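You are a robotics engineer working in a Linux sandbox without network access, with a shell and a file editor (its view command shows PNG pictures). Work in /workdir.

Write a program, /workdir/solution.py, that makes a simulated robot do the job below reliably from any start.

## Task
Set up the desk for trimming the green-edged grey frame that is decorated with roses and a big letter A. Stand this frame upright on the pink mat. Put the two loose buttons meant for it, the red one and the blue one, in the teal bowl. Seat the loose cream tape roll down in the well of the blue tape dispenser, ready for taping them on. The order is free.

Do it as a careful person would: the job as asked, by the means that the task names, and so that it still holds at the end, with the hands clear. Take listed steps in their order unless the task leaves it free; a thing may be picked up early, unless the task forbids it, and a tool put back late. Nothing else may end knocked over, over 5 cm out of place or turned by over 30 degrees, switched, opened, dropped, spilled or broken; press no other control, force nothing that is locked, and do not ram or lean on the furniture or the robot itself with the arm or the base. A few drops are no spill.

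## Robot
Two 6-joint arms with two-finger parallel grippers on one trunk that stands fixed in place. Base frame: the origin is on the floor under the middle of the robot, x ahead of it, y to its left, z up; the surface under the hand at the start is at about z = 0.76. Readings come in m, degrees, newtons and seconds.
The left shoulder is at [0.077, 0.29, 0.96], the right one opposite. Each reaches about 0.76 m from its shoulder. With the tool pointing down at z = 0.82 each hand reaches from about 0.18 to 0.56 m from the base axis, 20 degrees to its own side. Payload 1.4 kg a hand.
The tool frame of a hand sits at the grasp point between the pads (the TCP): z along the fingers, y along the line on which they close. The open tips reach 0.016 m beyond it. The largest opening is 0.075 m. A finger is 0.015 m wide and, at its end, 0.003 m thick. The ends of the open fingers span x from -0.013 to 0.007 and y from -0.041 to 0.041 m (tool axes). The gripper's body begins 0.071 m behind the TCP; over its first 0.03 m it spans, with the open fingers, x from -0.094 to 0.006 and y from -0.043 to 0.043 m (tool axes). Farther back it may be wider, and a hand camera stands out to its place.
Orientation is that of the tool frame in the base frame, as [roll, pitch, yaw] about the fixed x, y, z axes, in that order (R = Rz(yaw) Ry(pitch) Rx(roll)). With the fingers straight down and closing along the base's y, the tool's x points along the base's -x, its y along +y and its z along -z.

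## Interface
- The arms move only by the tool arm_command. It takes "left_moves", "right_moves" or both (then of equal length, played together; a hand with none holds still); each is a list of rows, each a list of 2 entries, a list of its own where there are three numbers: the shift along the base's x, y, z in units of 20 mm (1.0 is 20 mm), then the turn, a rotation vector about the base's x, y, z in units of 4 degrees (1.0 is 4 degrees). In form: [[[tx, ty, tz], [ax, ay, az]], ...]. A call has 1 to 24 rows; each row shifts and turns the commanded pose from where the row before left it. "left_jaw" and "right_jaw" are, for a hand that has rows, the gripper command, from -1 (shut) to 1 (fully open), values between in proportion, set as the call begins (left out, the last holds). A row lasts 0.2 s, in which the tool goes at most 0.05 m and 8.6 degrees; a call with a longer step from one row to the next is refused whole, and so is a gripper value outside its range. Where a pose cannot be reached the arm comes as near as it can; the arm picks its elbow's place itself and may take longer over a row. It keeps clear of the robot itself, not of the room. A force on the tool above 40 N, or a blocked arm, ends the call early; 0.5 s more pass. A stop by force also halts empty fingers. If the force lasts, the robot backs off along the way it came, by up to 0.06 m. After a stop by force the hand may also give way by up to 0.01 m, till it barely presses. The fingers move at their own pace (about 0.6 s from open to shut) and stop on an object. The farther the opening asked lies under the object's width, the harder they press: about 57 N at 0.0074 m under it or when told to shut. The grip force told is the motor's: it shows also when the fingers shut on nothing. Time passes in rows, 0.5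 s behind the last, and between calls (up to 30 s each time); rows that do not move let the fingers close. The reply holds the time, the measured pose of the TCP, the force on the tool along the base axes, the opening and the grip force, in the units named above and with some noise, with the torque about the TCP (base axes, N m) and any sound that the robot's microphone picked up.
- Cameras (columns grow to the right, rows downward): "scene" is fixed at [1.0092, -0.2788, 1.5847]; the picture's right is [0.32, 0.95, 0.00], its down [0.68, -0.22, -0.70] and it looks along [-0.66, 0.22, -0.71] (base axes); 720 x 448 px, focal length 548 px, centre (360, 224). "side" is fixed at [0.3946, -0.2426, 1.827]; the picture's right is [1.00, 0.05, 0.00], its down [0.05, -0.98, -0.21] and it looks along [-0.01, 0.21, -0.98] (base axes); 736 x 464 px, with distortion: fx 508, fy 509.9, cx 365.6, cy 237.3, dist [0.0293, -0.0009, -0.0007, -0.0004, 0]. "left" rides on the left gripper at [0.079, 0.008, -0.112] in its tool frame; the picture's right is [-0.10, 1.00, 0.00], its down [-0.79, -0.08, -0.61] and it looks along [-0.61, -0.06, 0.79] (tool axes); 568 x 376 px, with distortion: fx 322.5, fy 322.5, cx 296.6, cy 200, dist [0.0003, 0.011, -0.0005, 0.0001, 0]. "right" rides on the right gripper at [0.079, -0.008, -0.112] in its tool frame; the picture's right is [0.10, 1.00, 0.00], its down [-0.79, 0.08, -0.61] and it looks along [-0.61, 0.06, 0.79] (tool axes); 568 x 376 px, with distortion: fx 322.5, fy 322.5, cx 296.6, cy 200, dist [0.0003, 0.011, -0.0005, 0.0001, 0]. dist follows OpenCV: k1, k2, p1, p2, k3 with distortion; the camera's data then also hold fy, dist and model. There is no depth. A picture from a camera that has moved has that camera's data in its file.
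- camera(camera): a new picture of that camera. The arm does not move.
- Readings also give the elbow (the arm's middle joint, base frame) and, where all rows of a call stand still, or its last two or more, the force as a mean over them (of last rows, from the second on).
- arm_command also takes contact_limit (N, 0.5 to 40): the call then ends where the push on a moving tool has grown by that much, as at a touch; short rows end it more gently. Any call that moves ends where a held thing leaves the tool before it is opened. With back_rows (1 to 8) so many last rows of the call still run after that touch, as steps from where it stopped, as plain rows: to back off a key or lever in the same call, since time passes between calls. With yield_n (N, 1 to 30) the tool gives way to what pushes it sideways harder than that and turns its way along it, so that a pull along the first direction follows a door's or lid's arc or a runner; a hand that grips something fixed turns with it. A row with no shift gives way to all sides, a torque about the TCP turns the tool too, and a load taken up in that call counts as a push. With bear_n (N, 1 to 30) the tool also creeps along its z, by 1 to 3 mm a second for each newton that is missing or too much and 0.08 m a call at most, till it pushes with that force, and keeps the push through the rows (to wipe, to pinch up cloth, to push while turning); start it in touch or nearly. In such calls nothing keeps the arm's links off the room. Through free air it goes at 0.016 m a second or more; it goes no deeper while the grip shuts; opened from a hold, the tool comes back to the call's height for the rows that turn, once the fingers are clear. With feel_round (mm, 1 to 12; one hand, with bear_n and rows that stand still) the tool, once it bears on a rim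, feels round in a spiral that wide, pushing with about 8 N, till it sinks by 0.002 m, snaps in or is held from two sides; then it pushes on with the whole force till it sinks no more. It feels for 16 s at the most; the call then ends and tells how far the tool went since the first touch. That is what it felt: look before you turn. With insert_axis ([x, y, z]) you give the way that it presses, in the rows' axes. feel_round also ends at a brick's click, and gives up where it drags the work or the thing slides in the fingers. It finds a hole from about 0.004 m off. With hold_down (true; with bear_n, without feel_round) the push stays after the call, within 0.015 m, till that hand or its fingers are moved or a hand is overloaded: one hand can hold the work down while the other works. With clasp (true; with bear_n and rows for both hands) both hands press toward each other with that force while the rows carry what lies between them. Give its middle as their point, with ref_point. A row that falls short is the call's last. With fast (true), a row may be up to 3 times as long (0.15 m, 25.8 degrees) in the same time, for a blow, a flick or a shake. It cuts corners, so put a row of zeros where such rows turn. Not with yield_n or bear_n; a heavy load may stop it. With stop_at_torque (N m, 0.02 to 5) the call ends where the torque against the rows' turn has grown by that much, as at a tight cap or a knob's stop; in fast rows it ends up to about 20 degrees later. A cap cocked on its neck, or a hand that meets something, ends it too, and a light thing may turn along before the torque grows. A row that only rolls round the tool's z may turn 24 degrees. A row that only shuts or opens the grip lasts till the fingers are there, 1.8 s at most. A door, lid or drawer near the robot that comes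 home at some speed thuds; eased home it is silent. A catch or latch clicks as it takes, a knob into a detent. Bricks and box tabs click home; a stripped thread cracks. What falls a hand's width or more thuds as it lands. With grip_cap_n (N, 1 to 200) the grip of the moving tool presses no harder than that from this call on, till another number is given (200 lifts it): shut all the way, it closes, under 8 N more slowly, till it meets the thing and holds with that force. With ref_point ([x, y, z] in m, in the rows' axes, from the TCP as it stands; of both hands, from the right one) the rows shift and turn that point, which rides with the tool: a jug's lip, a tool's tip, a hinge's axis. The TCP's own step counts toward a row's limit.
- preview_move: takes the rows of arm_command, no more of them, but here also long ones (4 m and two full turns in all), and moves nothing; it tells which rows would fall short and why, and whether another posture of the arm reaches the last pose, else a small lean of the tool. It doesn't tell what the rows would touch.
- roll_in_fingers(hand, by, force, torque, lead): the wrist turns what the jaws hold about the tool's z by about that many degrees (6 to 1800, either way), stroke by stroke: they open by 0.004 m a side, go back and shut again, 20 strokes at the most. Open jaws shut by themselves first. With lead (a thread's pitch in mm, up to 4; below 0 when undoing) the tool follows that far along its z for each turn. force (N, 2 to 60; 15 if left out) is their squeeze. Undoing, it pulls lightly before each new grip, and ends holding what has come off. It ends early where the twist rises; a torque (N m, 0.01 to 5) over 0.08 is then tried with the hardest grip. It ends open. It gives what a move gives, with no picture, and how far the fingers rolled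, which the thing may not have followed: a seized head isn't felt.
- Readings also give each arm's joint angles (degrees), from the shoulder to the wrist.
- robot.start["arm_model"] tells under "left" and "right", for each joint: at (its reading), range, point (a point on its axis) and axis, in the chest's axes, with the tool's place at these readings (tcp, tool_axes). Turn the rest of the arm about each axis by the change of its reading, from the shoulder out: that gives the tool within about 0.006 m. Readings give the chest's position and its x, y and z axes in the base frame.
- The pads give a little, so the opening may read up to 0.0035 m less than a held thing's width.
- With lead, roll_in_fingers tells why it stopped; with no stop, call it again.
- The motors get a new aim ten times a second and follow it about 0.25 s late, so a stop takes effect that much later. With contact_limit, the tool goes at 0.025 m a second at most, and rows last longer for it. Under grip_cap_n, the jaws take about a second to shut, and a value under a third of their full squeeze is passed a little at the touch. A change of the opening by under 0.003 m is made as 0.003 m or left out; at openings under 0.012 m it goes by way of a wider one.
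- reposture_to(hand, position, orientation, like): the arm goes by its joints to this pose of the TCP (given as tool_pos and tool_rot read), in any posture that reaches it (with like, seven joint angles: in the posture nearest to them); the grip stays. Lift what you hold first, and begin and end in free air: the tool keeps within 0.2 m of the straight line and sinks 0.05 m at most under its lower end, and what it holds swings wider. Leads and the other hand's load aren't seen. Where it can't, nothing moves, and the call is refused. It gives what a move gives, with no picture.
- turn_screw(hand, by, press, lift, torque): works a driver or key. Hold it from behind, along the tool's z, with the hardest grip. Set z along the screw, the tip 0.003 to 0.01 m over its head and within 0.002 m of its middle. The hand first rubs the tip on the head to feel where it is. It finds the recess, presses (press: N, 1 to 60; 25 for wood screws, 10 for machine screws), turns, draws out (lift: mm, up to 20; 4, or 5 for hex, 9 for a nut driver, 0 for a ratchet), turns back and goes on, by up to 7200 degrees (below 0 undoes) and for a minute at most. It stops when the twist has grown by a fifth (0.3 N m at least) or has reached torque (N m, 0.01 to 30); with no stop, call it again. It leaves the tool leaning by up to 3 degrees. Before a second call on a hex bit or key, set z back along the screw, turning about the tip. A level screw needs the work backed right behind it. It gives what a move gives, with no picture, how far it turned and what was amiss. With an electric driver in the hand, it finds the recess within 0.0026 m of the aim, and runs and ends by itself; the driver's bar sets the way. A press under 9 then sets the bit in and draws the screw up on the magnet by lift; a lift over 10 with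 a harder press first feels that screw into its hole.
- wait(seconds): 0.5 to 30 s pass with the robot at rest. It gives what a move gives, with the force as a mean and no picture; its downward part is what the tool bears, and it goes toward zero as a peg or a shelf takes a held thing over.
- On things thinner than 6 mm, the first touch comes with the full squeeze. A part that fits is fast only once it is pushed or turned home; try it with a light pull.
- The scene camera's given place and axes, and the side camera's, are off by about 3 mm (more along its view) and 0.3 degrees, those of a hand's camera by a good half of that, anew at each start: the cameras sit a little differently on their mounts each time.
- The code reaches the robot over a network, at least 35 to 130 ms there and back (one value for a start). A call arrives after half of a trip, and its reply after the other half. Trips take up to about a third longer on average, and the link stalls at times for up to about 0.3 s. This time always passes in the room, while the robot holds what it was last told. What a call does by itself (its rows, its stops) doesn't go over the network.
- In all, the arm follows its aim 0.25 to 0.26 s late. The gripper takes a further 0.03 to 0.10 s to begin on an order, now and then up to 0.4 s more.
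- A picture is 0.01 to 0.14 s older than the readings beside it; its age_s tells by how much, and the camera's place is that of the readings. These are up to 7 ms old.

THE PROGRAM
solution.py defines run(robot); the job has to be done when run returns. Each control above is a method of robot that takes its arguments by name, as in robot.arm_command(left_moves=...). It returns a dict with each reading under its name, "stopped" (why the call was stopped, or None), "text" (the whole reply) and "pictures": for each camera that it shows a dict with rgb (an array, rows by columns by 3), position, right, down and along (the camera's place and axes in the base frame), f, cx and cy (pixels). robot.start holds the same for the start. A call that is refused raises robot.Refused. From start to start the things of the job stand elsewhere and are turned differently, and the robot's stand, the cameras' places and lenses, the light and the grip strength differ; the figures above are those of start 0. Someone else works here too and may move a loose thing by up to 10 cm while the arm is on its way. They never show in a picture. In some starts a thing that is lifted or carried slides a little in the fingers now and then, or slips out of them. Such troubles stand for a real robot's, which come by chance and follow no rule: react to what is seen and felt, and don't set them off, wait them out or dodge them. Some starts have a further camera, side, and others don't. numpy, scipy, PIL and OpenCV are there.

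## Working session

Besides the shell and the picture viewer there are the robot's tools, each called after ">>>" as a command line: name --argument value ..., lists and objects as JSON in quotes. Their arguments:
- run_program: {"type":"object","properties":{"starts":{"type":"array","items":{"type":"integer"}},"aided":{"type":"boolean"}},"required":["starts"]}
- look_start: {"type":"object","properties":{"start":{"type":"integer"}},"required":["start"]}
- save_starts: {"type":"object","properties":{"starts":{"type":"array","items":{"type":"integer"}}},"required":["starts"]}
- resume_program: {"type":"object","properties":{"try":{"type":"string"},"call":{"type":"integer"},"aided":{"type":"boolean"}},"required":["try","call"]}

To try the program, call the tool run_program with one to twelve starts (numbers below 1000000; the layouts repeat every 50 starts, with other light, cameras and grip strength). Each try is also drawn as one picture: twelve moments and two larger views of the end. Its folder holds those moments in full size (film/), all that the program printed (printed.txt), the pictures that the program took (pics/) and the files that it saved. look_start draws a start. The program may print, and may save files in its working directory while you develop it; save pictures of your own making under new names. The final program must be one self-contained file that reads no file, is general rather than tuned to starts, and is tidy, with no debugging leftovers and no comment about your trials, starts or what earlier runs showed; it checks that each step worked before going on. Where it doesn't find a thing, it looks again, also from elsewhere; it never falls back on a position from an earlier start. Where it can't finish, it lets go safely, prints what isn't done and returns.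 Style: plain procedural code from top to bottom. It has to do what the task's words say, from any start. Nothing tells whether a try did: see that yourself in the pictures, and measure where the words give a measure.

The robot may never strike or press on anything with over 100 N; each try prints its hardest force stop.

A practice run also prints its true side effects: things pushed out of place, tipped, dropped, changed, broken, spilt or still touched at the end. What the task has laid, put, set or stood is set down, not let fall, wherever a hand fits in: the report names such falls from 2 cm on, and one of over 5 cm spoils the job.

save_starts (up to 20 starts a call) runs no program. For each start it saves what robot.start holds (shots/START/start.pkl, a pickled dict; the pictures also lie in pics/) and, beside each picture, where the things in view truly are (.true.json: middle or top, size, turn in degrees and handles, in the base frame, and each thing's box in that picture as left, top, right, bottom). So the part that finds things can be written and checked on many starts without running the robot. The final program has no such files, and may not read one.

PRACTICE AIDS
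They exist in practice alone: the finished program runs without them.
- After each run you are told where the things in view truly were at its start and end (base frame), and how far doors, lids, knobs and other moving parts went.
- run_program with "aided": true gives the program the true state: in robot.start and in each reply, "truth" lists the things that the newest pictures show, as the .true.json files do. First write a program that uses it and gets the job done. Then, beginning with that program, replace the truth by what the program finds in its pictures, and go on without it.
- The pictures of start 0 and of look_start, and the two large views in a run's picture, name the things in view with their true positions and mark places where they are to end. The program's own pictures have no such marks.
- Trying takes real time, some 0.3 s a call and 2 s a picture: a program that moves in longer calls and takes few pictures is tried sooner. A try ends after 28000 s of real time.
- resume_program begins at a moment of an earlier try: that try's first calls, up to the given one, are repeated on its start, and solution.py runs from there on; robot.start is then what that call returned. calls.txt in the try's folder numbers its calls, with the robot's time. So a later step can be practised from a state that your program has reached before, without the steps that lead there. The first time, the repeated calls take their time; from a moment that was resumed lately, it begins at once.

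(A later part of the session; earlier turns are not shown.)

```bash
cd /workdir/dev; cat src/p1.py src/p2.py
```

```text
"""Stand the decorated frame on the pink mat, seat the tape roll, put two buttons in the bowl.

Places are kept in the frame of the scene camera. Each picture of a hand's camera is laid onto the
wood grain that this camera sees, which tells where the hand truly is. Things are found by fitting
simple models of their colours and edges to the pictures.
"""
import cv2
import numpy as np
from scipy import ndimage
from scipy.spatial import cKDTree
from scipy.spatial.transform import Rotation

DESK = 0.76
X, Y, Z = np.eye(3)
NOTHING = np.zeros((0, 3))
SIDE = {"left": 1.0, "right": -1.0}
OTHER = {"left": "right", "right": "left"}
state = {}
arms = {}
things = {}
rng = np.random.default_rng(0)


# ---------------------------------------------------------------- geometry

def unit(v):
    return v / np.linalg.norm(v, axis=-1, keepdims=True)


def pose(rotation=np.eye(3), place=(0.0, 0.0, 0.0)):
    """4 x 4 poses from rotations and places, with any leading axes."""
    shape = np.broadcast_shapes(np.shape(rotation)[:-2], np.shape(place)[:-1])
    T = np.zeros(shape + (4, 4))
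    T[..., :3, :3], T[..., :3, 3], T[..., 3, 3] = rotation, place, 1
    return T


def shift(by):
    return pose(place=by)


def twist(x):
    """Poses from a shift (m) and a rotation vector (rad)."""
    x = np.asarray(x, float)
    rotation = Rotation.from_rotvec(x.reshape(-1, 6)[:, 3:]).as_matrix()
    return pose(rotation.reshape(x.shape[:-1] + (3, 3)), x[..., :3])


def untwist(T):
    turns = Rotation.from_matrix(T[..., :3, :3].reshape(-1, 3, 3)).as_rotvec()
    return np.concatenate([T[..., :3, 3], turns.reshape(T.shape[:-2] + (3,))], -1)


def turn(axis, degrees):
    vector = np.radians(degrees)[..., None] * axis
    return twist(np.concatenate([0 * vector, vector], -1))


def inverse(T):
    rotation = np.swapaxes(T[..., :3, :3], -1, -2)
    return pose(rotation, -(rotation @ T[..., :3, 3:])[..., 0])


def difference(T, base):
    """The shift and the rotation vector, in base axes, that lead from the pose base to T."""
    return np.concatenate([T[..., :3, 3] - base[:3, 3], untwist(T @ inverse(base))[..., 3:]], -1)


def carry(T, points):
    return points @ np.swapaxes(T[..., :3, :3], -1, -2) + T[..., None, :3, 3]


def standing(x, y, yaw):
    return shift(np.stack(np.broadcast_arrays(x, y, DESK), -1)) @ turn(Z, yaw)


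def block(*axes):
    return np.stack(np.meshgrid(*axes, indexing="ij"), -1).reshape(-1, len(axes))


def span(low, high, step):
    return np.linspace(low, high, int(round((high - low) / step)) + 1)


# ---------------------------------------------------------------- the arms

UPPER_ARM, FOREARM, WRIST, HAND, CRANK, BEND = 0.264, 0.2522, 0.0739, 0.1664, 0.044, np.radians(13.76)
LOW = np.array([-148.0, -88, 24, -88, 2, -118])
HIGH = np.array([173.0, 118, 175, 88, 178, 118])
PARK = np.array([-50.0, -10, 80, 80, 90, 0])


def arm_plane(azimuth, pitch):
    """A direction in the arm's upright plane, pitched from straight up, and that plane's normal."""
    out = np.stack([np.cos(azimuth), np.sin(azimuth), 0 * azimuth], -1)
    return np.sin(pitch)[..., None] * out + np.cos(pitch)[..., None] * Z, np.cross(Z, out)


def shoulder(hand):
    return np.array([0.06, 0.3 * SIDE[hand], 0.96])


def chain(hand, q):
    """Tool pose, elbow and wrist at the joint angles q."""
    side, q = SIDE[hand], np.radians(q)
    azimuth, pitch = -side * q[..., 0], q[..., 1:4].sum(-1)
    along, normal = arm_plane(azimuth, pitch)
    across = np.cross(normal, along)
    elbow = shoulder(hand) + 0.02 * np.cross(normal, Z) + UPPER_ARM * arm_plane(azimuth, q[..., 1])[0]
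    wrist = elbow + FOREARM * arm_plane(azimuth, q[..., 1] + q[..., 2] - BEND)[0]
    swing, roll = side * (q[..., 4:5] - np.pi / 2), -side * q[..., 5:6]
    z = np.cos(swing) * along + np.sin(swing) * normal
    x = np.cos(roll) * across + np.sin(roll) * np.cross(z, across)
    tool = pose(np.stack([x, np.cross(z, x), z], -1), wrist + WRIST * along + HAND * z + CRANK * x)
    return tool, elbow, wrist


def solve_joints(hand, T):
    """Joint angles for the tool pose T, NaN where it is out of reach."""
    side, x, z = SIDE[hand], T[..., :3, 0], T[..., :3, 2]
    v = T[..., :3, 3] - HAND * z - CRANK * x - shoulder(hand)
    azimuth = np.arctan2(v[..., 1], v[..., 0])
    pitch = np.arctan2(z[..., 0] * np.cos(azimuth) + z[..., 1] * np.sin(azimuth), z[..., 2]) % (2 * np.pi)
    along, normal = arm_plane(azimuth, pitch)
    across = np.cross(normal, along)
    out, up = np.hypot(v[..., 0], v[..., 1]) - 0.02 - WRIST * np.sin(pitch), v[..., 2] - WRIST * np.cos(pitch)
    cosine = (out**2 + up**2 - UPPER_ARM**2 - FOREARM**2) / (2 * UPPER_ARM * FOREARM)
    elbow = np.arccos(np.where(np.abs(cosine) < 1, cosine, np.nan))
    lift = np.arctan2(out, up) - np.arctan2(FOREARM * np.sin(elbow), UPPER_ARM + FOREARM * np.cos(elbow))
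    swing = np.arcsin(np.clip((z * normal).sum(-1), -1, 1))
    roll = np.arctan2((x * np.cross(z, across)).sum(-1), (x * across).sum(-1))
    return np.degrees(np.stack([-side * azimuth, lift, elbow + BEND, pitch - lift - elbow - BEND,
                                np.pi / 2 + side * swing, -side * roll], -1))


def margin(q):
    """Degrees left to the nearest joint limit."""
    return np.nan_to_num(np.minimum(q - LOW, HIGH - q).min(-1), nan=-99.0)


# How far an arm may lie off its readings: six joint offsets, a twist of the whole arm about the
# middle of the desk, and a twist of the tool that holds only near the present posture.
ERROR_SPREAD = np.array([1.5, 1.5, 2, 3, 2.5, 2] + [0.007] * 2 + [0.004] + [0.007] * 3 + [0.0015] * 3 + [0.005] * 3)
MIDDLE = shift([0.45, 0, DESK])


def true_pose(hand, q, error=None):
    error = arms[hand]["error"] if error is None else error
    whole = MIDDLE @ twist(error[..., 6:12]) @ inverse(MIDDLE)
    return whole @ chain(hand, q + error[..., :6])[0] @ twist(error[..., 12:])


def joints_for(hand, T):
    """The joint readings at which the tool truly has the pose T."""
    error = arms[hand]["error"]
    whole = MIDDLE @ twist(error[6:12]) @ inverse(MIDDLE)
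    return solve_joints(hand, inverse(whole) @ T @ inverse(twist(error[12:]))) - error[:6]


def joints(hand):
    return np.array(state["reply"][hand + "_joint angles"])[[0, 1, 3, 4, 5, 6]]


def tool(hand):
    return true_pose(hand, joints(hand))


def gap(hand):
    return state["reply"][hand + "_finger_gap"]


def send(hand, aims, **options):
    """Play a list of joint aims as rows. False if the arm did not get through them."""
    arm = arms[hand]
    for first in range(0, len(aims), 24):
        part = aims[first:first + 24]
        T = chain(hand, np.vstack([arm["aim"], part]))[0]
        shifts = np.diff(T[:, :3, 3], axis=0) / 0.02
        turns = np.degrees(untwist(T[1:] @ inverse(T[:-1]))[:, 3:]) / 4
        rows = np.stack([shifts, turns], 1).tolist()
        try:
            state["reply"] = state["robot"].arm_command(**{hand + "_moves": rows}, **options)
        except state["robot"].Refused:
            return False
        arm["aim"] = part[-1]
        if state["reply"]["stopped"] or np.abs(joints(hand) - arm["aim"]).max() > 9:
            arm["aim"], arm["drag"] = joints(hand), np.zeros(6)
            return False
    return True


def friction(q):
    """Degrees by which the joints trail their aims; the shoulder trails more as it reaches out."""
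    return np.array([0.2, 0.48 + 0.007 * max(q[1], 0), 0.33, 0.33, 0.35, 0.3])


def follow(hand, path, speed, exact=False):
    """Go through these joint readings, easing in and out and leading each joint by its friction.

    With exact, whatever else now lies between aim and reading is taken to last.
    """
    arm, path = arms[hand], np.vstack([joints(hand), path])
    if np.isnan(path).any():
        return False
    path = np.vstack([np.linspace(a, b, 12, endpoint=False) for a, b in zip(path, path[1:])] + [path[-1]])
    offset, drags = arm["aim"] - path[0] - arm["drag"], [arm["drag"]]
    for q, change in zip(path, np.diff(path, axis=0)):
        drags.append(np.clip(drags[-1] + 3 * change, -friction(q), friction(q)))
    aims = path + drags + offset * np.linspace(1, float(exact), len(path))[:, None]
    T = chain(hand, aims)[0]
    steps = untwist(inverse(T[:-1]) @ T[1:])
    length = np.maximum(np.linalg.norm(steps[:, :3], axis=1), 0.33 * np.linalg.norm(steps[:, 3:], axis=1))
    done = np.r_[0, np.cumsum(length + 1e-9)]
    count = int(done[-1] / (0.2 * speed)) + 3
    pace = np.minimum(np.minimum(np.arange(count), np.arange(count)[::-1]) + 1, 3)
    marks = np.r_[np.cumsum(pace) / pace.sum(), 1] * done[-1]
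    arm["drag"] = drags[-1]
    return send(hand, np.stack([np.interp(marks, done, column) for column in aims.T], 1))


def line(hand, start, end, count=6):
    """Joint readings along the straight way between two tool poses."""
    part = np.linspace(0, 1, count + 1)[1:, None]
    T = start @ twist(part * untwist(inverse(start) @ end))
    return joints_for(hand, T)


def slide(hand, end, speed=0.05, exact=True):
    path = line(hand, tool(hand), end)
    return margin(path).min() > -3 and follow(hand, np.clip(path, LOW - 3, HIGH), speed, exact)


def trim(hand, goal, tolerance, tries=5):
    """Correct the tool's pose. A small miss across the desk is left to the wrist, which sticks least."""
    for _ in range(tries):
        q, T = joints(hand), tool(hand)
        miss = difference(goal, T)
        if np.linalg.norm(miss * [1, 1, 1, 0.08, 0.08, 0.12]) > tolerance + 0.0045:
            moved = slide(hand, goal)
        elif np.hypot(*miss[:2]) > tolerance:
            wrist = np.eye(6)[3:5]
            slope = (true_pose(hand, q + wrist) - T)[:, :3, 3] * [1, 1, 0.3]
            moved = follow(hand, [q + 0.75 * (miss[:3] * [1, 1, 0.3]) @ np.linalg.pinv(slope) @ wrist], 0.05, exact=True)
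        else:
            break
        if not moved:
            break
    return np.linalg.norm(difference(goal, tool(hand))[:3]) < tolerance + 0.006


def sink(hand, goal, beyond=0.0):
    """Lower the tool in short steps to the goal's place, and up to beyond further, till it bears on something.

    Gives the height over the goal at which it ends.
    """
    lowest, lag = goal[2, 3] - beyond, 0.0
    for _ in range(12):
        T = tool(hand)
        height = max(T[2, 3] - 0.01, lowest)
        if T[2, 3] < lowest + 0.0015 or not slide(hand, pose(T[:3, :3], np.r_[goal[:2, 3], height]), 0.04):
            break
        lag += tool(hand)[2, 3] - height
        if lag > 0.012 or (lag > 0.003 and state["reply"][hand + "_contact_force"][2] > 3.8):
            break
    return tool(hand)[2, 3] - goal[2, 3]


def steer(hand, place, point=np.zeros(3), gain=0.8):
    """Take a point that rides with the tool to the height of a place, and most of the way toward it across the desk.

    The arm only goes straight down or up. The rest is left to the wrist, which sticks least.
    """
    q, T = joints(hand), tool(hand)
    ways = np.vstack([(solve_joints(hand, shift(-0.004 * Z) @ chain(hand, q)[0]) - q), np.eye(6)[3:5]])
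    here = carry(T, point[None])[0]
    slope = carry(true_pose(hand, q + ways), point[None])[:, 0] - here
    amounts = np.linalg.solve(slope @ slope.T + 0.0006**2 * np.diag([0, 1, 1]), slope @ ((place - here) * [gain, gain, 1]))
    amounts[0] *= place[2] < here[2] - 0.001
    return follow(hand, [q + amounts @ ways], 0.04, exact=True)


def set_fingers(hand, opening, rows=1, **options):
    options[hand + "_jaw"] = float(np.clip(opening / 0.0375 - 1, -1, 1))
    return send(hand, np.tile(arms[hand]["aim"], (rows, 1)), **options)


# ---------------------------------------------------------------- pictures

CELL = 0.0015
GRID = block(np.arange(0.05, 1.0, CELL), np.arange(-0.65, 0.65, CELL), [DESK]).reshape(634, -1, 3)
FINGER = [[(0.007, 0.015, 0.003), (-0.004, 0.015, 0.003), (0.009, -0.03, 0.016), (-0.038, -0.03, 0.014)],
          [(0.009, -0.03, 0.016), (-0.038, -0.03, 0.014), (0.011, -0.072, 0.03), (-0.09, -0.066, 0.026)]]


def blur(image, sigma):
    return cv2.GaussianBlur(image, (0, 0), sigma)


def project(picture, points):
    """Pixels of points in the picture; far outside it for points that are not in front of it."""
    c = ((points - picture["pose"][:3, 3]) @ picture["pose"][:3, :3]).astype(np.float32)
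    depth = np.maximum(c[..., 2], 0.005)
    x, y = np.clip(c[..., 0] / depth, -3, 3), np.clip(c[..., 1] / depth, -3, 3)
    k1, k2, p1, p2, k3 = picture["lens"]
    r2 = np.minimum(x * x + y * y, 2)
    gain = 1 + r2 * (k1 + r2 * (k2 + r2 * k3))
    u = picture["f"] * (x * gain + 2 * p1 * x * y + p2 * (r2 + 2 * x * x)) + picture["cx"]
    v = picture["fy"] * (y * gain + 2 * p2 * x * y + p1 * (r2 + 2 * y * y)) + picture["cy"]
    return np.stack([u, v], -1).astype(np.float32)


def sample(image, pixels, smooth=cv2.INTER_LINEAR):
    """The image at the pixels (rows by columns by 2), zero outside it."""
    return cv2.remap(image, pixels, None, smooth)


def ramp(value, zero, one):
    return np.clip((value - zero) / (one - zero), 0, 1)


def hues(rgb):
    """Logarithms of red over green and of blue over green, and the brightness."""
    r, g, b = np.moveaxis(blur(rgb.astype(np.float32), 0.7) + 8, -1, 0)
    return np.log(r / g), np.log(b / g), (r + g + b) / 3 - 8


def gripper_mask(picture, hand):
    """1 where the hand's camera sees past its own gripper."""
    mask = np.ones(picture["rgb"].shape[:2], np.uint8)
    T = picture["pose"] @ inverse(arms[hand]["mount"])
    parts = [block([-0.094, 0.012], [-0.052, 0.052], [-0.068, -0.085])]
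    for side in (-1, 1):
        parts += [np.array([(x, side * (gap(hand) / 2 + y), z) for x, z, thick in part for y in (0, thick)])
                  for part in FINGER]
    for part in parts:
        cv2.fillConvexPoly(mask, cv2.convexHull(np.rint(project(picture, carry(T, part))).astype(np.int32)), 0)
    return cv2.erode(mask, np.ones((9, 9), np.uint8))


def arms_mask(picture):
    """1 where a fixed camera sees past both arms."""
    mask = np.ones(picture["rgb"].shape[:2], np.uint8)
    for hand in SIDE:
        centres, radii = arm_balls(hand, joints(hand), gap(hand))
        sizes = picture["f"] * radii / np.linalg.norm(centres - picture["pose"][:3, 3], axis=1)
        for pixel, size in zip(project(picture, centres), sizes):
            cv2.circle(mask, (int(pixel[0]), int(pixel[1])), int(size) + 2, 0, -1)
    return mask


def unpack(raw):
    u, _, vt = np.linalg.svd(np.array([raw["right"], raw["down"], raw["along"]]).T)
    lens = raw.get("dist")
    return {"rgb": np.asarray(raw["rgb"]), "pose": pose(u @ vt, raw["position"]), "f": float(raw["f"]),
            "fy": float(raw.get("fy", raw["f"])), "cx": float(raw["cx"]), "cy": float(raw["cy"]),
            "lens": [0.0] * 5 if lens is None else [float(k) for k in lens]}


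def footprint(picture, points):
    """The length on the desk that one pixel covers at these points."""
    eye = picture["pose"][:3, 3]
    return ((points - eye) ** 2).sum(-1) / (eye[2] - DESK) / picture["f"]


def seen_part(picture):
    """The slice of GRID that the picture shows sharply enough."""
    coarse = GRID[::8, ::8]
    i, j = np.nonzero(sample(picture["open"], project(picture, coarse)) * (footprint(picture, coarse) < 0.005))
    if not len(i):
        return np.s_[:32, :32]
    return np.s_[max(0, 8 * i.min() - 16):8 * i.max() + 16, max(0, 8 * j.min() - 16):8 * j.max() + 16]


def grain(picture, part):
    """The fine pattern of the desk and the mat as seen from above, and where it is valid."""
    points = GRID[part]
    pixels, size = project(picture, points), footprint(picture, points)
    r, g, b = np.moveaxis(blur(picture["rgb"].astype(np.float32), 0.8) + 1, -1, 0)
    flat = ((r > 45) & (r > 1.04 * g) & (r > 1.3 * b) & ((r > 1.9 * b) | (r > 130))).astype(np.uint8)
    flat = cv2.morphologyEx(flat, cv2.MORPH_CLOSE, np.ones((7, 7), np.uint8)) * picture["open"]
    flat = cv2.erode(flat, np.ones((3, 3), np.uint8), borderValue=0)
    valid = (sample(flat, pixels, cv2.INTER_NEAREST) * (size < 0.005)).astype(np.float32)
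    light = picture["rgb"].astype(np.float32) @ np.float32([0.15, 0.7, 0.15])
    typical = np.median(size[valid > 0]) if valid.any() else CELL
    if typical < CELL:
        light = blur(light, 0.5 * CELL / typical)
    light = np.log(sample(light, pixels, cv2.INTER_CUBIC).clip(0) + 10)

    def mean(image, sigma):
        return blur(image * valid, sigma) / (blur(valid, sigma) + 1e-4)

    detail = mean(light, 0.9) - mean(light, 3.5)
    return detail / np.sqrt(mean(detail**2, 5) + 0.008**2) * valid, valid


def add_to_map(picture):
    part = seen_part(picture)
    pattern, valid = grain(picture, part)
    weight = blur(valid, 2) * valid * (CELL / np.maximum(footprint(picture, GRID[part]), CELL)) ** 2
    total = state["weight"][part] + weight
    state["map"][part] += (pattern - state["map"][part]) * weight / (total + 1e-6)
    state["weight"][part] = total


def desk_motion(points, eye):
    """How what a camera sees at these desk points moves with a twist of the camera about its eye."""
    rays = points - eye
    slides = np.stack([axis - np.outer(rays @ axis / rays[:, 2], Z) for axis in (X, Y)], 1)
    return np.concatenate([slides, np.cross(rays[:, None], slides)], -1)


def nudge(picture, by):
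    picture["pose"] = pose(twist(by)[:3, :3] @ picture["pose"][:3, :3], picture["pose"][:3, 3] + by[:3])


def match_patches(picture, reach, spread):
    """Move the picture's pose to where most of its patches agree with the map, within reach cells."""
    part, half = seen_part(picture), 12
    pattern, valid = grain(picture, part)
    known = np.pad(state["map"], reach)[part[0].start or 0:, part[1].start or 0:]
    valid = valid * (state["weight"][part] > 0)
    corners = [(i, j) for i in range(0, len(valid) - 2 * half, half) for j in range(0, valid.shape[1] - 2 * half, half)
               if valid[i:i + 2 * half, j:j + 2 * half].mean() > 0.6]
    if len(corners) < 8:
        return
    corners = np.array(corners)[rng.permutation(len(corners))[:250]]
    wide = 2 * (half + reach)
    fits = np.array([cv2.matchTemplate(known[i:i + wide, j:j + wide], pattern[i:i + 2 * half, j:j + 2 * half],
                                       cv2.TM_CCOEFF_NORMED) for i, j in corners]).clip(0) ** 2
    motion = desk_motion(GRID[part][tuple(corners.T + half)], picture["pose"][:3, 3]) / CELL
    prior, count = np.diag(spread**-2), len(corners)

    def agreement(twists, table):
        cells = np.rint(twists @ motion.reshape(-1, 6).T).astype(int).reshape(len(twists), count, 2) + reach
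        inside = ((cells >= 0) & (cells <= 2 * reach)).all(-1)
        cells = cells.clip(0, 2 * reach)
        return (table[np.arange(count), cells[..., 0], cells[..., 1]] * inside).mean(1)

    peaks = np.stack(np.unravel_index(fits.reshape(count, -1).argmax(1), fits.shape[1:]), -1) - reach
    trust = (fits.max((1, 2)) - fits.mean((1, 2))) ** 2 + 1e-9
    picks = rng.choice(count, (3000, 3), p=trust / trust.sum())
    rows = motion[picks].reshape(-1, 6, 6).transpose(0, 2, 1)
    twists = np.linalg.solve(rows @ rows.transpose(0, 2, 1) + prior, rows @ peaks[picks].reshape(-1, 6, 1))[..., 0]
    stir = np.linalg.cholesky(np.linalg.inv(np.einsum("pab,pac->bc", motion, motion) / count + 4 * prior))
    widened = ndimage.maximum_filter(fits, (1, 3, 3))
    for step in np.repeat([1.0, 0.5, 0.25], 3):
        twists = twists[np.argsort(-agreement(twists, widened if step == 1 else fits))[:30]]
        twists = np.vstack([twists, twists[rng.integers(30, size=400)] + step * rng.normal(size=(400, 6)) @ stir.T])
    nudge(picture, twists[agreement(twists, fits).argmax()])


def register(picture, spread):
    """Lay the picture onto the map of the grain. Gives the covariance of its new pose, or None."""
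    before = picture["pose"]
    if spread[3:].max() > 0.015:
        match_patches(picture, 36, spread)
    match_patches(picture, 12, spread)
    part = seen_part(picture)
    known = state["map"][part]
    for _ in range(5):
        pattern, valid = grain(picture, part)
        valid = cv2.erode(valid * (state["weight"][part] > 0), np.ones((3, 3), np.uint8))
        energy = blur(known**2 * valid, 7) * blur(pattern**2 * valid, 7)
        weight = valid * ramp(blur(known * pattern * valid, 7) / np.sqrt(energy + 1e-4), 0.35, 0.75)
        used = weight > 0
        slope = np.stack(np.gradient((known + pattern) / 2, CELL), -1)[used]
        rows = np.einsum("pa,pab->pb", slope, desk_motion(GRID[part][used], picture["pose"][:3, 3]))
        information = rows.T * weight[used] @ rows + np.diag(spread**-2)
        nudge(picture, 1.3 * np.linalg.solve(information, rows.T * weight[used] @ (pattern - known)[used]))
    picture["quality"] = weight.sum() / max(valid.sum(), 1)
    picture["area"] = weight.sum() * CELL**2
    if picture["quality"] < 0.22 or picture["area"] < 0.001:
        picture["pose"] = before
        return None
    return 20 * np.linalg.inv(information) + np.diag([0.0004] * 3 + [0.0015] * 3) ** 2


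def place_hand_picture(hand, picture):
    """Find the true pose of a hand's picture, and learn the arm's error from it (a Kalman filter)."""
    arm = arms[hand]
    q = solve_joints(hand, picture["pose"] @ inverse(arm["mount"]))
    keep = np.r_[np.ones(12), np.full(6, 0.93 * np.exp(-np.linalg.norm(q - arm["seen_at"]) / 40))]
    arm["error"], arm["seen_at"] = arm["error"] * keep, q
    arm["doubt"] = arm["doubt"] * np.outer(keep, keep) + np.diag((1 - keep**2) * ERROR_SPREAD**2)
    expected = picture["pose"] = true_pose(hand, q) @ arm["mount"]
    picture["open"] = gripper_mask(picture, hand)
    slope = difference(true_pose(hand, q, arm["error"] + 1e-4 * np.eye(18)) @ arm["mount"], expected).T / 1e-4
    doubt = slope @ arm["doubt"] @ slope.T
    noise = register(picture, 1.5 * np.sqrt(np.diag(doubt)))
    picture["placed"] = False
    if noise is not None:
        miss = difference(picture["pose"], expected)
        picture["miss"] = miss
        picture["chi"] = miss @ np.linalg.solve(doubt + noise, miss)
        picture["placed"] = picture["chi"] < 35 + 400 * max(picture["quality"] - 0.6, 0)
    if picture["placed"]:
        gain, before = arm["doubt"] @ slope.T @ np.linalg.inv(doubt + noise), arm["error"]
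        for _ in range(3):
            miss = difference(picture["pose"], true_pose(hand, q) @ arm["mount"])
            arm["error"] = before + gain @ (miss + slope @ (arm["error"] - before))
        arm["doubt"] = arm["doubt"] - gain @ slope @ arm["doubt"]
    picture["pose"] = true_pose(hand, q) @ arm["mount"]


def look(camera):
    picture = unpack(state["robot"].camera(camera=camera)["pictures"][camera])
    picture["camera"] = camera
    if camera in SIDE:
        place_hand_picture(camera, picture)
    else:
        picture["pose"] = state["fixed"].get(camera, picture["pose"])
        picture["open"] = arms_mask(picture)
    return picture


def fixed_views():
    return [look(camera) for camera in state["fixed"]]
```

```bash
cd /workdir/dev; cat src/p3.py src/p4.py
```

```text
# ---------------------------------------------------------------- what the things look like

COLOURS = {
    "red": lambda a, b, light: ramp(a, 0.7, 1.0) * ramp(b + 0.45 * a, -0.35, -0.1),
    "blue": lambda a, b, light: ramp(b - 0.5 * a, -0.1, 0.2) * ramp(a, 0.35, 0.15),
    "glare": lambda a, b, light: ramp(light, 150, 200) * ramp(b, -0.3, -0.15) * ramp(b, 0.3, 0.15),
    "glossy red": lambda *hue: np.maximum(COLOURS["red"](*hue), 0.6 * COLOURS["glare"](*hue)),
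    "glossy blue": lambda *hue: np.maximum(COLOURS["blue"](*hue), 0.6 * COLOURS["glare"](*hue)),
    "teal": lambda a, b, light: ramp(a, 0.12, -0.03) * ramp(b, -0.5, -0.3) * ramp(b + a, 0.05, -0.1) * ramp(light, 15, 35),
    "pink": lambda a, b, light: ramp(a, 0.08, 0.2) * ramp(b, -0.05, 0.04) * ramp(light, 40, 70),
    "pale": lambda a, b, light: ramp(a, 0.22, 0.06) * ramp(b, -0.35, -0.15) * ramp(light, 50, 100),
    "grey": lambda a, b, light: ramp(np.abs(a - 0.1), 0.3, 0.15) * ramp(b, -0.5, -0.3) * ramp(light, 250, 220),
    "green": lambda a, b, light: ramp(a, 0.35, 0.2) * ramp(b, -0.15, -0.3) * ramp(light, 190, 140),
    "cream": lambda a, b, light: ramp(a, 0.5, 0.3) * ramp(b, -0.7, -0.45) * ramp(b, 0.03, -0.03) * ramp(light, 60, 110),
    "brown": lambda a, b, light: ramp(a, 0.1, 0.3) * ramp(b, -0.05, -0.2) * ramp(light, 130, 80),
    "dark": lambda a, b, light: ramp(light, 90, 45) * ramp(b, -0.9, -0.55),
    "wood": lambda a, b, light: ramp(a, 0.0, 0.1) * ramp(b + 0.7 * a, -0.12, -0.27) * ramp(light, 20, 35),
    "ground": lambda *hue: np.maximum(COLOURS["wood"](*hue), COLOURS["pink"](*hue)),
}


def ring(radius, count, height=0.0):
    angles = (np.arange(count) + 0.5) * 2 * np.pi / count
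    return np.stack([radius * np.cos(angles), radius * np.sin(angles), np.full(count, height)], 1)


def spots(colour, weight, points, facing=Z, least=0.1):
    """Points that show a colour (or, with a weight below 0, don't) to an eye that they face."""
    points = np.asarray(points, float)
    return colour, weight / len(points), points, np.broadcast_to(facing, points.shape), least


def edges(points, along, facing, least=-0.15, most=2.0, weight=1.0):
    """Rows of point, direction, normal, the range of the cosine to the eye in which it shows, and weight."""
    return np.column_stack([points, np.broadcast_to(along, points.shape), np.broadcast_to(unit(facing), points.shape),
                            np.tile([least, most, weight], (len(points), 1))])


def straight(start, end, facing, step=0.005, **options):
    start, end = np.array(start, float), np.array(end, float)
    count = max(1, round(np.linalg.norm(end - start) / step))
    return edges(start + (np.arange(count)[:, None] + 0.5) / count * (end - start), unit(end - start), facing, **options)


def button_model(colour):
    return {"spots": [spots("glossy " + colour, 1, np.vstack([ring(0.004, 3, 0.004), ring(0.008, 7, 0.004)])),
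                      spots("glossy " + colour, -1, ring(0.018, 10))],
            "edges": edges(ring(0.011, 16, 0.003), np.cross(Z, ring(1, 16)), Z),
            "body": np.vstack([ring(0.011, 12, 0.004), [0.004 * Z]]), "step": 0.006, "yaws": [0.0]}


def bowl_model():
    wall = [ring(radius, 60, height) for radius, height in
            [(0.012, 0.008), (0.024, 0.009), (0.034, 0.013), (0.043, 0.021), (0.05, 0.032), (0.055, 0.042), (0.058, 0.046)]]
    return {"spots": [spots("teal", 1, np.vstack([ring(0.02, 6, 0.046), ring(0.042, 14, 0.046)])),
                      spots("teal", -1, ring(0.075, 16, 0.046))],
            "edges": edges(ring(0.0565, 40, 0.046), np.cross(Z, ring(1, 40)), Z),
            "body": np.vstack(wall), "step": 0.012, "yaws": [0.0]}


ROLL_RADIUS, ROLL_WIDTH = 0.0255, 0.019


def roll_model():
    """The origin is on the desk under the roll; its axle runs along x."""
    centre, out, half = ROLL_RADIUS * Z, ring(1, 24)[:, [2, 0, 1]], ROLL_WIDTH / 2
    upper, around = out[out[:, 2] > 0.3], np.cross(X, out)
    marks = [spots("cream", 1, centre + ROLL_RADIUS * upper + x * X, upper) for x in (-0.005, 0.005)]
    marks.append(spots("cream", -1, ring(0.042, 10, ROLL_RADIUS)))
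    lines = [edges(centre + ROLL_RADIUS * normals + x * X, X, normals, -0.09, 0.09)
             for normals in [ring(1, 36)[:, [2, 0, 1]]] for x in (-0.006, 0, 0.006)]
    for side in (-X, X):
        marks.append(spots("dark", 0.5, centre + 0.008 * out[::4] + half * side, side, 0.25))
        marks.append(spots("dark", 0.15, [centre + 0.014 * side], side, -0.2))
        lines.append(edges(centre + ROLL_RADIUS * out + half * side, around, out + side))
        lines.append(edges(centre + 0.0125 * out[::2] + half * side, around[::2], side, 0.2))
        lines.append(edges(centre + 0.0025 * out[::2] + 0.0135 * side, X, out[::2], -0.26, 0.26, 0.7))
    body = [centre + radius * out + x * X for x in (-half, half) for radius in (ROLL_RADIUS, 0.018)]
    return {"spots": marks, "edges": np.vstack(lines), "step": 0.008, "yaws": np.arange(0.0, 180, 30),
            "body": np.vstack(body + [centre + ROLL_RADIUS * out, [centre - 0.0165 * X, centre + 0.0165 * X]])}


WALL_TOP, BRINK, SEAT = 0.055, 0.0575, 0.0365


def dispenser_model():
    """The origin is on the desk under the middle of the axle's slots; x points away from the cutter."""
    marks = [spots("pale", 1, block([-0.014, 0.008, 0.018, 0.028], [-0.018, 0.018], [WALL_TOP])),
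             spots("pale", 0.6, block([0.036, 0.044], [-0.012, 0, 0.012], [0.049])),
             spots("pale", 0.5, block([-0.057, -0.04], [-0.018, 0.018], [0.047])),
             spots("dark", 0.8, block([-0.014, -0.002, 0.01, 0.02], [-0.005, 0.005], [0.052])),
             spots("cream", 0.4, block([-0.05, -0.04, -0.03], [0.0], [0.0565])),
             spots("pale", -1, block([-0.05, -0.02, 0.01, 0.04], [-0.048, 0.048], [0.04]))]
    lines = [straight((0.029, -0.011, 0.053), (0.029, 0.011, 0.053), Z),
             straight((-0.023, -0.009, 0.0565), (-0.023, 0.009, 0.0565), Z),
             straight((-0.068, -0.01, 0.056), (-0.068, 0.01, 0.056), Z)]
    for s in (-1, 1):
        lines += [straight((x0, s * 0.012, WALL_TOP), (x1, s * 0.012, WALL_TOP), Z)
                  for x0, x1 in [(-0.016, -0.004), (0.004, 0.026)]]
        lines += [straight((x, s * 0.012, WALL_TOP), (x, s * 0.0175, WALL_TOP), Z, 0.002) for x in (-0.0032, 0.0032)]
        lines += [straight((-0.003, s * 0.0175, WALL_TOP), (0.003, s * 0.0175, WALL_TOP), Z, 0.003),
                  straight((-0.058, s * 0.0095, 0.0565), (-0.025, s * 0.0095, 0.0565), Z, 0.008),
                  straight((-0.016, s * 0.024, 0.054), (0.03, s * 0.024, 0.054), Z + s * Y, 0.008),
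                  straight((-0.058, s * 0.0275, 0.002), (0.043, s * 0.0275, 0.002), s * Y, 0.015, least=0.1)]
    body = block(span(-0.068, 0.052, 0.005), span(-0.026, 0.026, 0.0052), [0.01, 0.025, 0.04, WALL_TOP])
    return {"spots": marks, "edges": np.vstack(lines), "body": body, "step": 0.01, "yaws": np.arange(0.0, 360, 20)}


# The frame's board, in the frame's own axes: x across it, y up its slope, z out of its decorated face.
BOARD = shift([0, -0.047, 0]) @ turn(X, 51.0)
FEET = np.array([(-0.069, -0.047, 0), (0, -0.047, 0), (0.069, -0.047, 0), (-0.029, 0.063, 0), (0.021, 0.063, 0)])


def frame_model():
    """The origin is on the desk under the frame's middle; its strut stands toward y."""
    across, up, face = BOARD[:3, :3].T
    heights = span(0.02, 0.16, 0.028)
    marks = [spots("grey", 1, carry(BOARD, block([-0.047, 0.05], [0.1, 0.12, 0.14], [0.011])), face, 0.2),
             spots("grey", 0.6, carry(BOARD, block(span(-0.04, 0.04, 0.02), [0.155], [0.011])), face, 0.2),
             spots("green", 0.7, carry(BOARD, block([-0.064, 0.064], heights, [0.004])), face, 0.2),
             spots("brown", 0.8, carry(BOARD, block([-0.012, 0.012], [0.05, 0.08, 0.11], [0.012])), face, 0.2),
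             spots("ground", -1, carry(BOARD, block([-0.05, 0.05], heights, [0.006])), face, -0.1),
             spots("brown", 1.5, carry(BOARD, block([-0.055, 0, 0.055], heights[1:], [0.0])), -face, 0.15),
             spots("brown", 0.5, [(0, 0.052, 0.02), (0, 0.045, 0.04)], Y, 0.15),
             spots("ground", 1, carry(BOARD, block([-0.09, 0.09], heights[1:], [0.0])), Z, -1)]
    lines = []
    for left, right, top, depth, least in [(-0.069, 0.068, 0.17, 0.003, -2), (-0.057, 0.062, 0.164, 0.012, 0.1)]:
        corners = carry(BOARD, np.array([(left, 0.01, depth), (left, top, depth), (right, top, depth), (right, 0.01, depth)]))
        lines += [straight(a, b, face, 0.012, least=least) for a, b in zip(corners, corners[1:])]
    lines.append(straight(*carry(BOARD, block([-0.055, 0.06], [-0.001], [0.012])), face, 0.015, least=0.1))
    corners = [(-0.024, 0.044, 0.05), (-0.029, 0.063, 0), (0.021, 0.063, 0), (0.017, 0.044, 0.05)]
    lines += [straight(a, b, Y + 0.3 * Z, 0.008, least=0.0) for a, b in zip(corners, corners[1:])]
    board = [block(span(-0.069, 0.069, 0.01), span(0, 0.172, 0.01), [0.0]),
             block(span(-0.058, 0.058, 0.01), span(0.003, 0.163, 0.01), [0.011]),
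             block(span(-0.05, 0.04, 0.01), span(0.015, 0.145, 0.01), [0.025])]
    strut = [(x, 0.063 - 0.035 * t, 0.09 * t) for x in span(-0.029, 0.021, 0.01) for t in span(0, 1, 0.1)]
    return {"spots": marks, "edges": np.vstack(lines), "body": np.vstack([carry(BOARD, np.vstack(board)), strut]),
            "step": 0.018, "yaws": np.arange(0.0, 360, 20)}


def upper_part(model, floor):
    marks = [(colour, weight, points[points[:, 2] > floor], normals[points[:, 2] > floor], least)
             for colour, weight, points, normals, least in model["spots"] if points[:, 2].max() > floor]
    return dict(model, spots=marks, edges=model["edges"][model["edges"][:, 2] > floor])


SEATED_ROLL = upper_part(roll_model(), WALL_TOP - SEAT + ROLL_RADIUS + 0.001)
MODELS = {"frame": frame_model(), "dispenser": dispenser_model(), "bowl": bowl_model(), "roll": roll_model(),
          "red button": button_model("red"), "blue button": button_model("blue")}


# ---------------------------------------------------------------- finding things

def colour_map(picture, colour):
    if colour not in picture:
        picture[colour] = (255 * COLOURS[colour](*hues(picture["rgb"])) * picture["open"]).astype(np.uint8)
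    return picture[colour]


def edge_map(picture, level):
    """Strength and doubled direction of the picture's edges, widened more at each level."""
    if ("edges", level) not in picture:
        image = np.log(blur(picture["rgb"].astype(np.float32), 0.8) + 25)
        image = np.dstack([0.6 * image.mean(-1), image[..., 0] - image[..., 1], image[..., 2] - image[..., 1]])
        down, right = np.gradient(image, axis=(0, 1))
        xx, yy, xy = (right**2).sum(-1), (down**2).sum(-1), (right * down).sum(-1)
        field = np.dstack([xx - yy, 2 * xy]) / (1.5 * blur(xx + yy, 2) + 0.025**2)[..., None]
        field = blur(field * picture["open"][..., None], 0.7 * 2**level) * [1, 1.35, 2.2, 3.5][level]
        picture["edges", level] = (1000 * field).astype(np.int16)
    return picture["edges", level]


def judge(model, pictures, T, detail=None):
    """How well the model fits the pictures at each of the poses T, and in how many pictures it would show.

    Colours always count; edges count too if detail gives the length (m) to which they are to fit.
    """
    colour, colour_seen, edge, edge_seen = np.zeros((4, len(T)))
    for picture in pictures:
        eye = carry(inverse(T), picture["pose"][None, :3, 3])[:, 0]
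        distance = np.linalg.norm(eye, axis=1, keepdims=True)

        def cosine(points, normals):
            return (eye @ normals.T - (points * normals).sum(1)) / distance

        found, shown, due, best = np.zeros((4, len(T)))
        for name, weight, points, normals, least in model["spots"]:
            pixels, facing = project(picture, carry(T, points)), cosine(points, normals) > least
            found += weight * (sample(colour_map(picture, name), pixels) * facing).sum(1) / 255
            shown += abs(weight) * (sample(picture["open"], pixels) * facing).sum(1)
            due += abs(weight) * facing.sum(1)
            best += max(weight, 0) * facing.sum(1)
        shown /= due + 1e-6
        colour, colour_seen = colour + shown * found / (best + 1e-6), colour_seen + shown**2
        if detail is not None and shown.any():
            points, along, normals, limits = np.split(model["edges"], 4, axis=1)
            pixels = project(picture, carry(T, points))
            dx, dy = np.moveaxis(project(picture, carry(T, points + 0.001 * along)) - pixels, -1, 0)
            length, facing = np.hypot(dx, dy) + 1e-6, cosine(points, normals)
            weight = length * limits[:, 2] * (facing > limits[:, 0]) * (facing < limits[:, 1])
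            weight /= weight.sum(1, keepdims=True) + 1e-6
            level = int(np.clip(np.log2(detail * picture["f"] / distance.mean() / 1.2) + 0.5, 0, 3))
            field = sample(edge_map(picture, level), pixels) / 1000
            edge += (weight * (field[..., 0] * (dy**2 - dx**2) - field[..., 1] * 2 * dx * dy) / length**2).sum(1)
            edge_seen += (weight * sample(picture["open"], pixels)).sum(1)
    return colour / (colour_seen + 0.4) + 1.3 * edge / (edge_seen + 0.4), colour_seen


def refine(model, pictures, T, spread, axes=None):
    """Climb from the pose T to the best fit nearby. spread is a twist in the pose axes, or in the thing's own."""
    axes = T if axes is None else axes
    mean, spread, rest = np.zeros(6), np.asarray(spread, float), inverse(axes) @ T
    scale, size = spread, np.abs(model["body"][:, :2]).max()
    for _ in range(8):
        twists = mean + scale * rng.normal(size=(80, 6))
        scores = judge(model, pictures, axes @ twist(twists) @ rest, max(scale[:3].max(), 0.5 * size * scale[3:].max()))[0]
        best = twists[np.argsort(-scores + 0.003 * ((twists / (spread + 1e-9)) ** 2).sum(1))[:10]]
        scale = 0.35 * scale + 0.65 * np.sqrt(best.var(0) + 0.5 * (best.mean(0) - mean) ** 2)
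        mean = best.mean(0)
    T = axes @ twist(mean) @ rest
    (score,), (views,) = judge(model, pictures, T[None], 0.0015)
    return T, score * (views + 0.4) / (views + 0.15)


def search(model, pictures, around, reach, taken=NOTHING, rest=np.eye(4), keep=3):
    """The likeliest pose, and its score, of a thing that rests within reach of a place, but not on the taken points."""
    step, yaws = model["step"], model["yaws"]
    tries = block(*[middle + span(-r, r, step) for middle, r in zip(around, reach)], yaws)
    tries = tries[cKDTree(taken[:, :2]).query(tries[:, :2])[0] > 0.009]
    if not len(tries):
        return standing(*around, 0.0), 0.0
    scores = np.concatenate([judge(model, pictures, standing(*tries[i:i + 4000].T) @ rest)[0]
                             for i in range(0, len(tries), 4000)])
    tries = tries[np.argsort(-scores)[:600]]
    tries = tries[np.argsort(-judge(model, pictures, standing(*tries.T) @ rest, 0.5 * step)[0])]
    spread, fits = [0.6 * step, 0.6 * step, 0, 0, 0, 0.2 * (len(yaws) > 1)], []
    while len(tries) and len(fits) < keep:
        fits.append(refine(model, pictures, standing(*tries[0]) @ rest, spread, standing(*tries[0])))
        apart = np.abs(tries - tries[0])
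        tries = tries[(np.hypot(apart[:, 0], apart[:, 1]) > 2.2 * step) | (np.abs(apart[:, 2] - 180) < 140)]
    return best_of(fits)


def best_of(fits):
    return max(fits, key=lambda fit: fit[1])


def body(name):
    return carry(things[name], MODELS[name]["body"])


def without(picture, points):
    """A copy of the picture in which what lies behind these points counts as hidden."""
    copy = {key: picture[key] for key in ("rgb", "pose", "f", "fy", "cx", "cy", "lens")}
    outline = cv2.convexHull(project(picture, points).astype(np.int32))
    copy["open"] = picture["open"] * cv2.erode(cv2.fillConvexPoly(np.ones_like(picture["open"]), outline, 0), disc(7))
    return copy


def disc(size):
    return cv2.getStructuringElement(cv2.MORPH_ELLIPSE, (size, size))


# ---------------------------------------------------------------- the mat and the clutter

PLAN_CELL = 0.004
PLAN = block(span(0.1, 1.0, PLAN_CELL), span(-0.66, 0.66, PLAN_CELL), [DESK]).reshape(226, -1, 3)


def share_of_views(pictures, colour):
    """For each cell of PLAN, the share of the pictures that see this colour there."""
    pixels = [project(picture, PLAN) for picture in pictures]
    shown = sum(sample(picture["open"], at) for picture, at in zip(pictures, pixels))
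    found = sum(sample(cv2.medianBlur(colour_map(picture, colour), 5), at) / 255 for picture, at in zip(pictures, pixels))
    return found / (shown + 0.1)


def largest_patch(mask, worth=1.0):
    labels, count = ndimage.label(mask)
    if not count:
        return mask
    return (labels == 1 + np.argmax(ndimage.sum(mask * worth, labels, np.arange(count) + 1))).astype(np.uint8)


def filled(mask):
    hull = np.zeros_like(mask)
    return cv2.fillConvexPoly(hull, cv2.convexHull(cv2.findNonZero(mask)), 1) if mask.any() else hull


def map_desk(pictures):
    """Find the free part of the mat, and the clutter: the space through which no camera saw the bare top."""
    pink = share_of_views(pictures, "pink")
    mat = largest_patch(cv2.morphologyEx((pink > 0.6).astype(np.uint8), cv2.MORPH_OPEN, disc(7)), pink)
    if mat.sum() * PLAN_CELL**2 < 0.015:
        return False
    state["mat"] = ndimage.distance_transform_edt(mat) * PLAN_CELL
    wood = (share_of_views(pictures, "wood") > 0.85).astype(np.uint8)
    state["desk"] = ndimage.distance_transform_edt(filled(cv2.morphologyEx(wood, cv2.MORPH_OPEN, disc(11)))) * PLAN_CELL
    columns = PLAN[::3, ::3]
    voxels = columns.reshape(-1, 1, 3) + span(0.012, 0.228, 0.012)[:, None] * Z
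    free = cKDTree(np.vstack([body(name) for name in things])).query(voxels, distance_upper_bound=0.035)[0] < 1
    views = np.zeros(free.shape, int)
    for picture in pictures:
        on_mat = np.zeros_like(picture["open"])
        outline = project(picture, PLAN[mat > 0]).clip(-3000, 3000).astype(np.int32)
        cv2.fillConvexPoly(on_mat, cv2.convexHull(outline), 1)
        bare = np.maximum(colour_map(picture, "wood"), colour_map(picture, "pink") * on_mat)
        bare = cv2.morphologyEx((bare > 110).astype(np.uint8), cv2.MORPH_CLOSE, disc(3))
        pixels = project(picture, voxels)
        free |= sample(cv2.erode(bare, disc(3)), pixels, cv2.INTER_NEAREST) > 0
        views += sample(picture["open"], pixels)
    solid = (~free & (views >= 2)).reshape(columns.shape[:2] + (-1,)) & (state["desk"][::3, ::3, None] > 0.04)
    solid = np.logical_and.accumulate(solid, axis=2)
    lying_on_mat = PLAN[cv2.erode(filled(mat), disc(7)) > mat] + 0.018 * Z
    state["clutter"] = np.vstack([voxels[solid.reshape(free.shape)], lying_on_mat])
    tall = np.kron(solid[..., 2], np.ones((3, 3)))[:PLAN.shape[0], :PLAN.shape[1]]
    state["aside"] = ndimage.distance_transform_edt(tall == 0) * PLAN_CELL
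    return True


def room(table, points):
    """How far inside a region of PLAN the points lie."""
    cells = np.rint((points[..., :2] - PLAN[0, 0, :2]) / PLAN_CELL).astype(int)
    return table[cells[..., 0].clip(0, len(table) - 1), cells[..., 1].clip(0, table.shape[1] - 1)]
```

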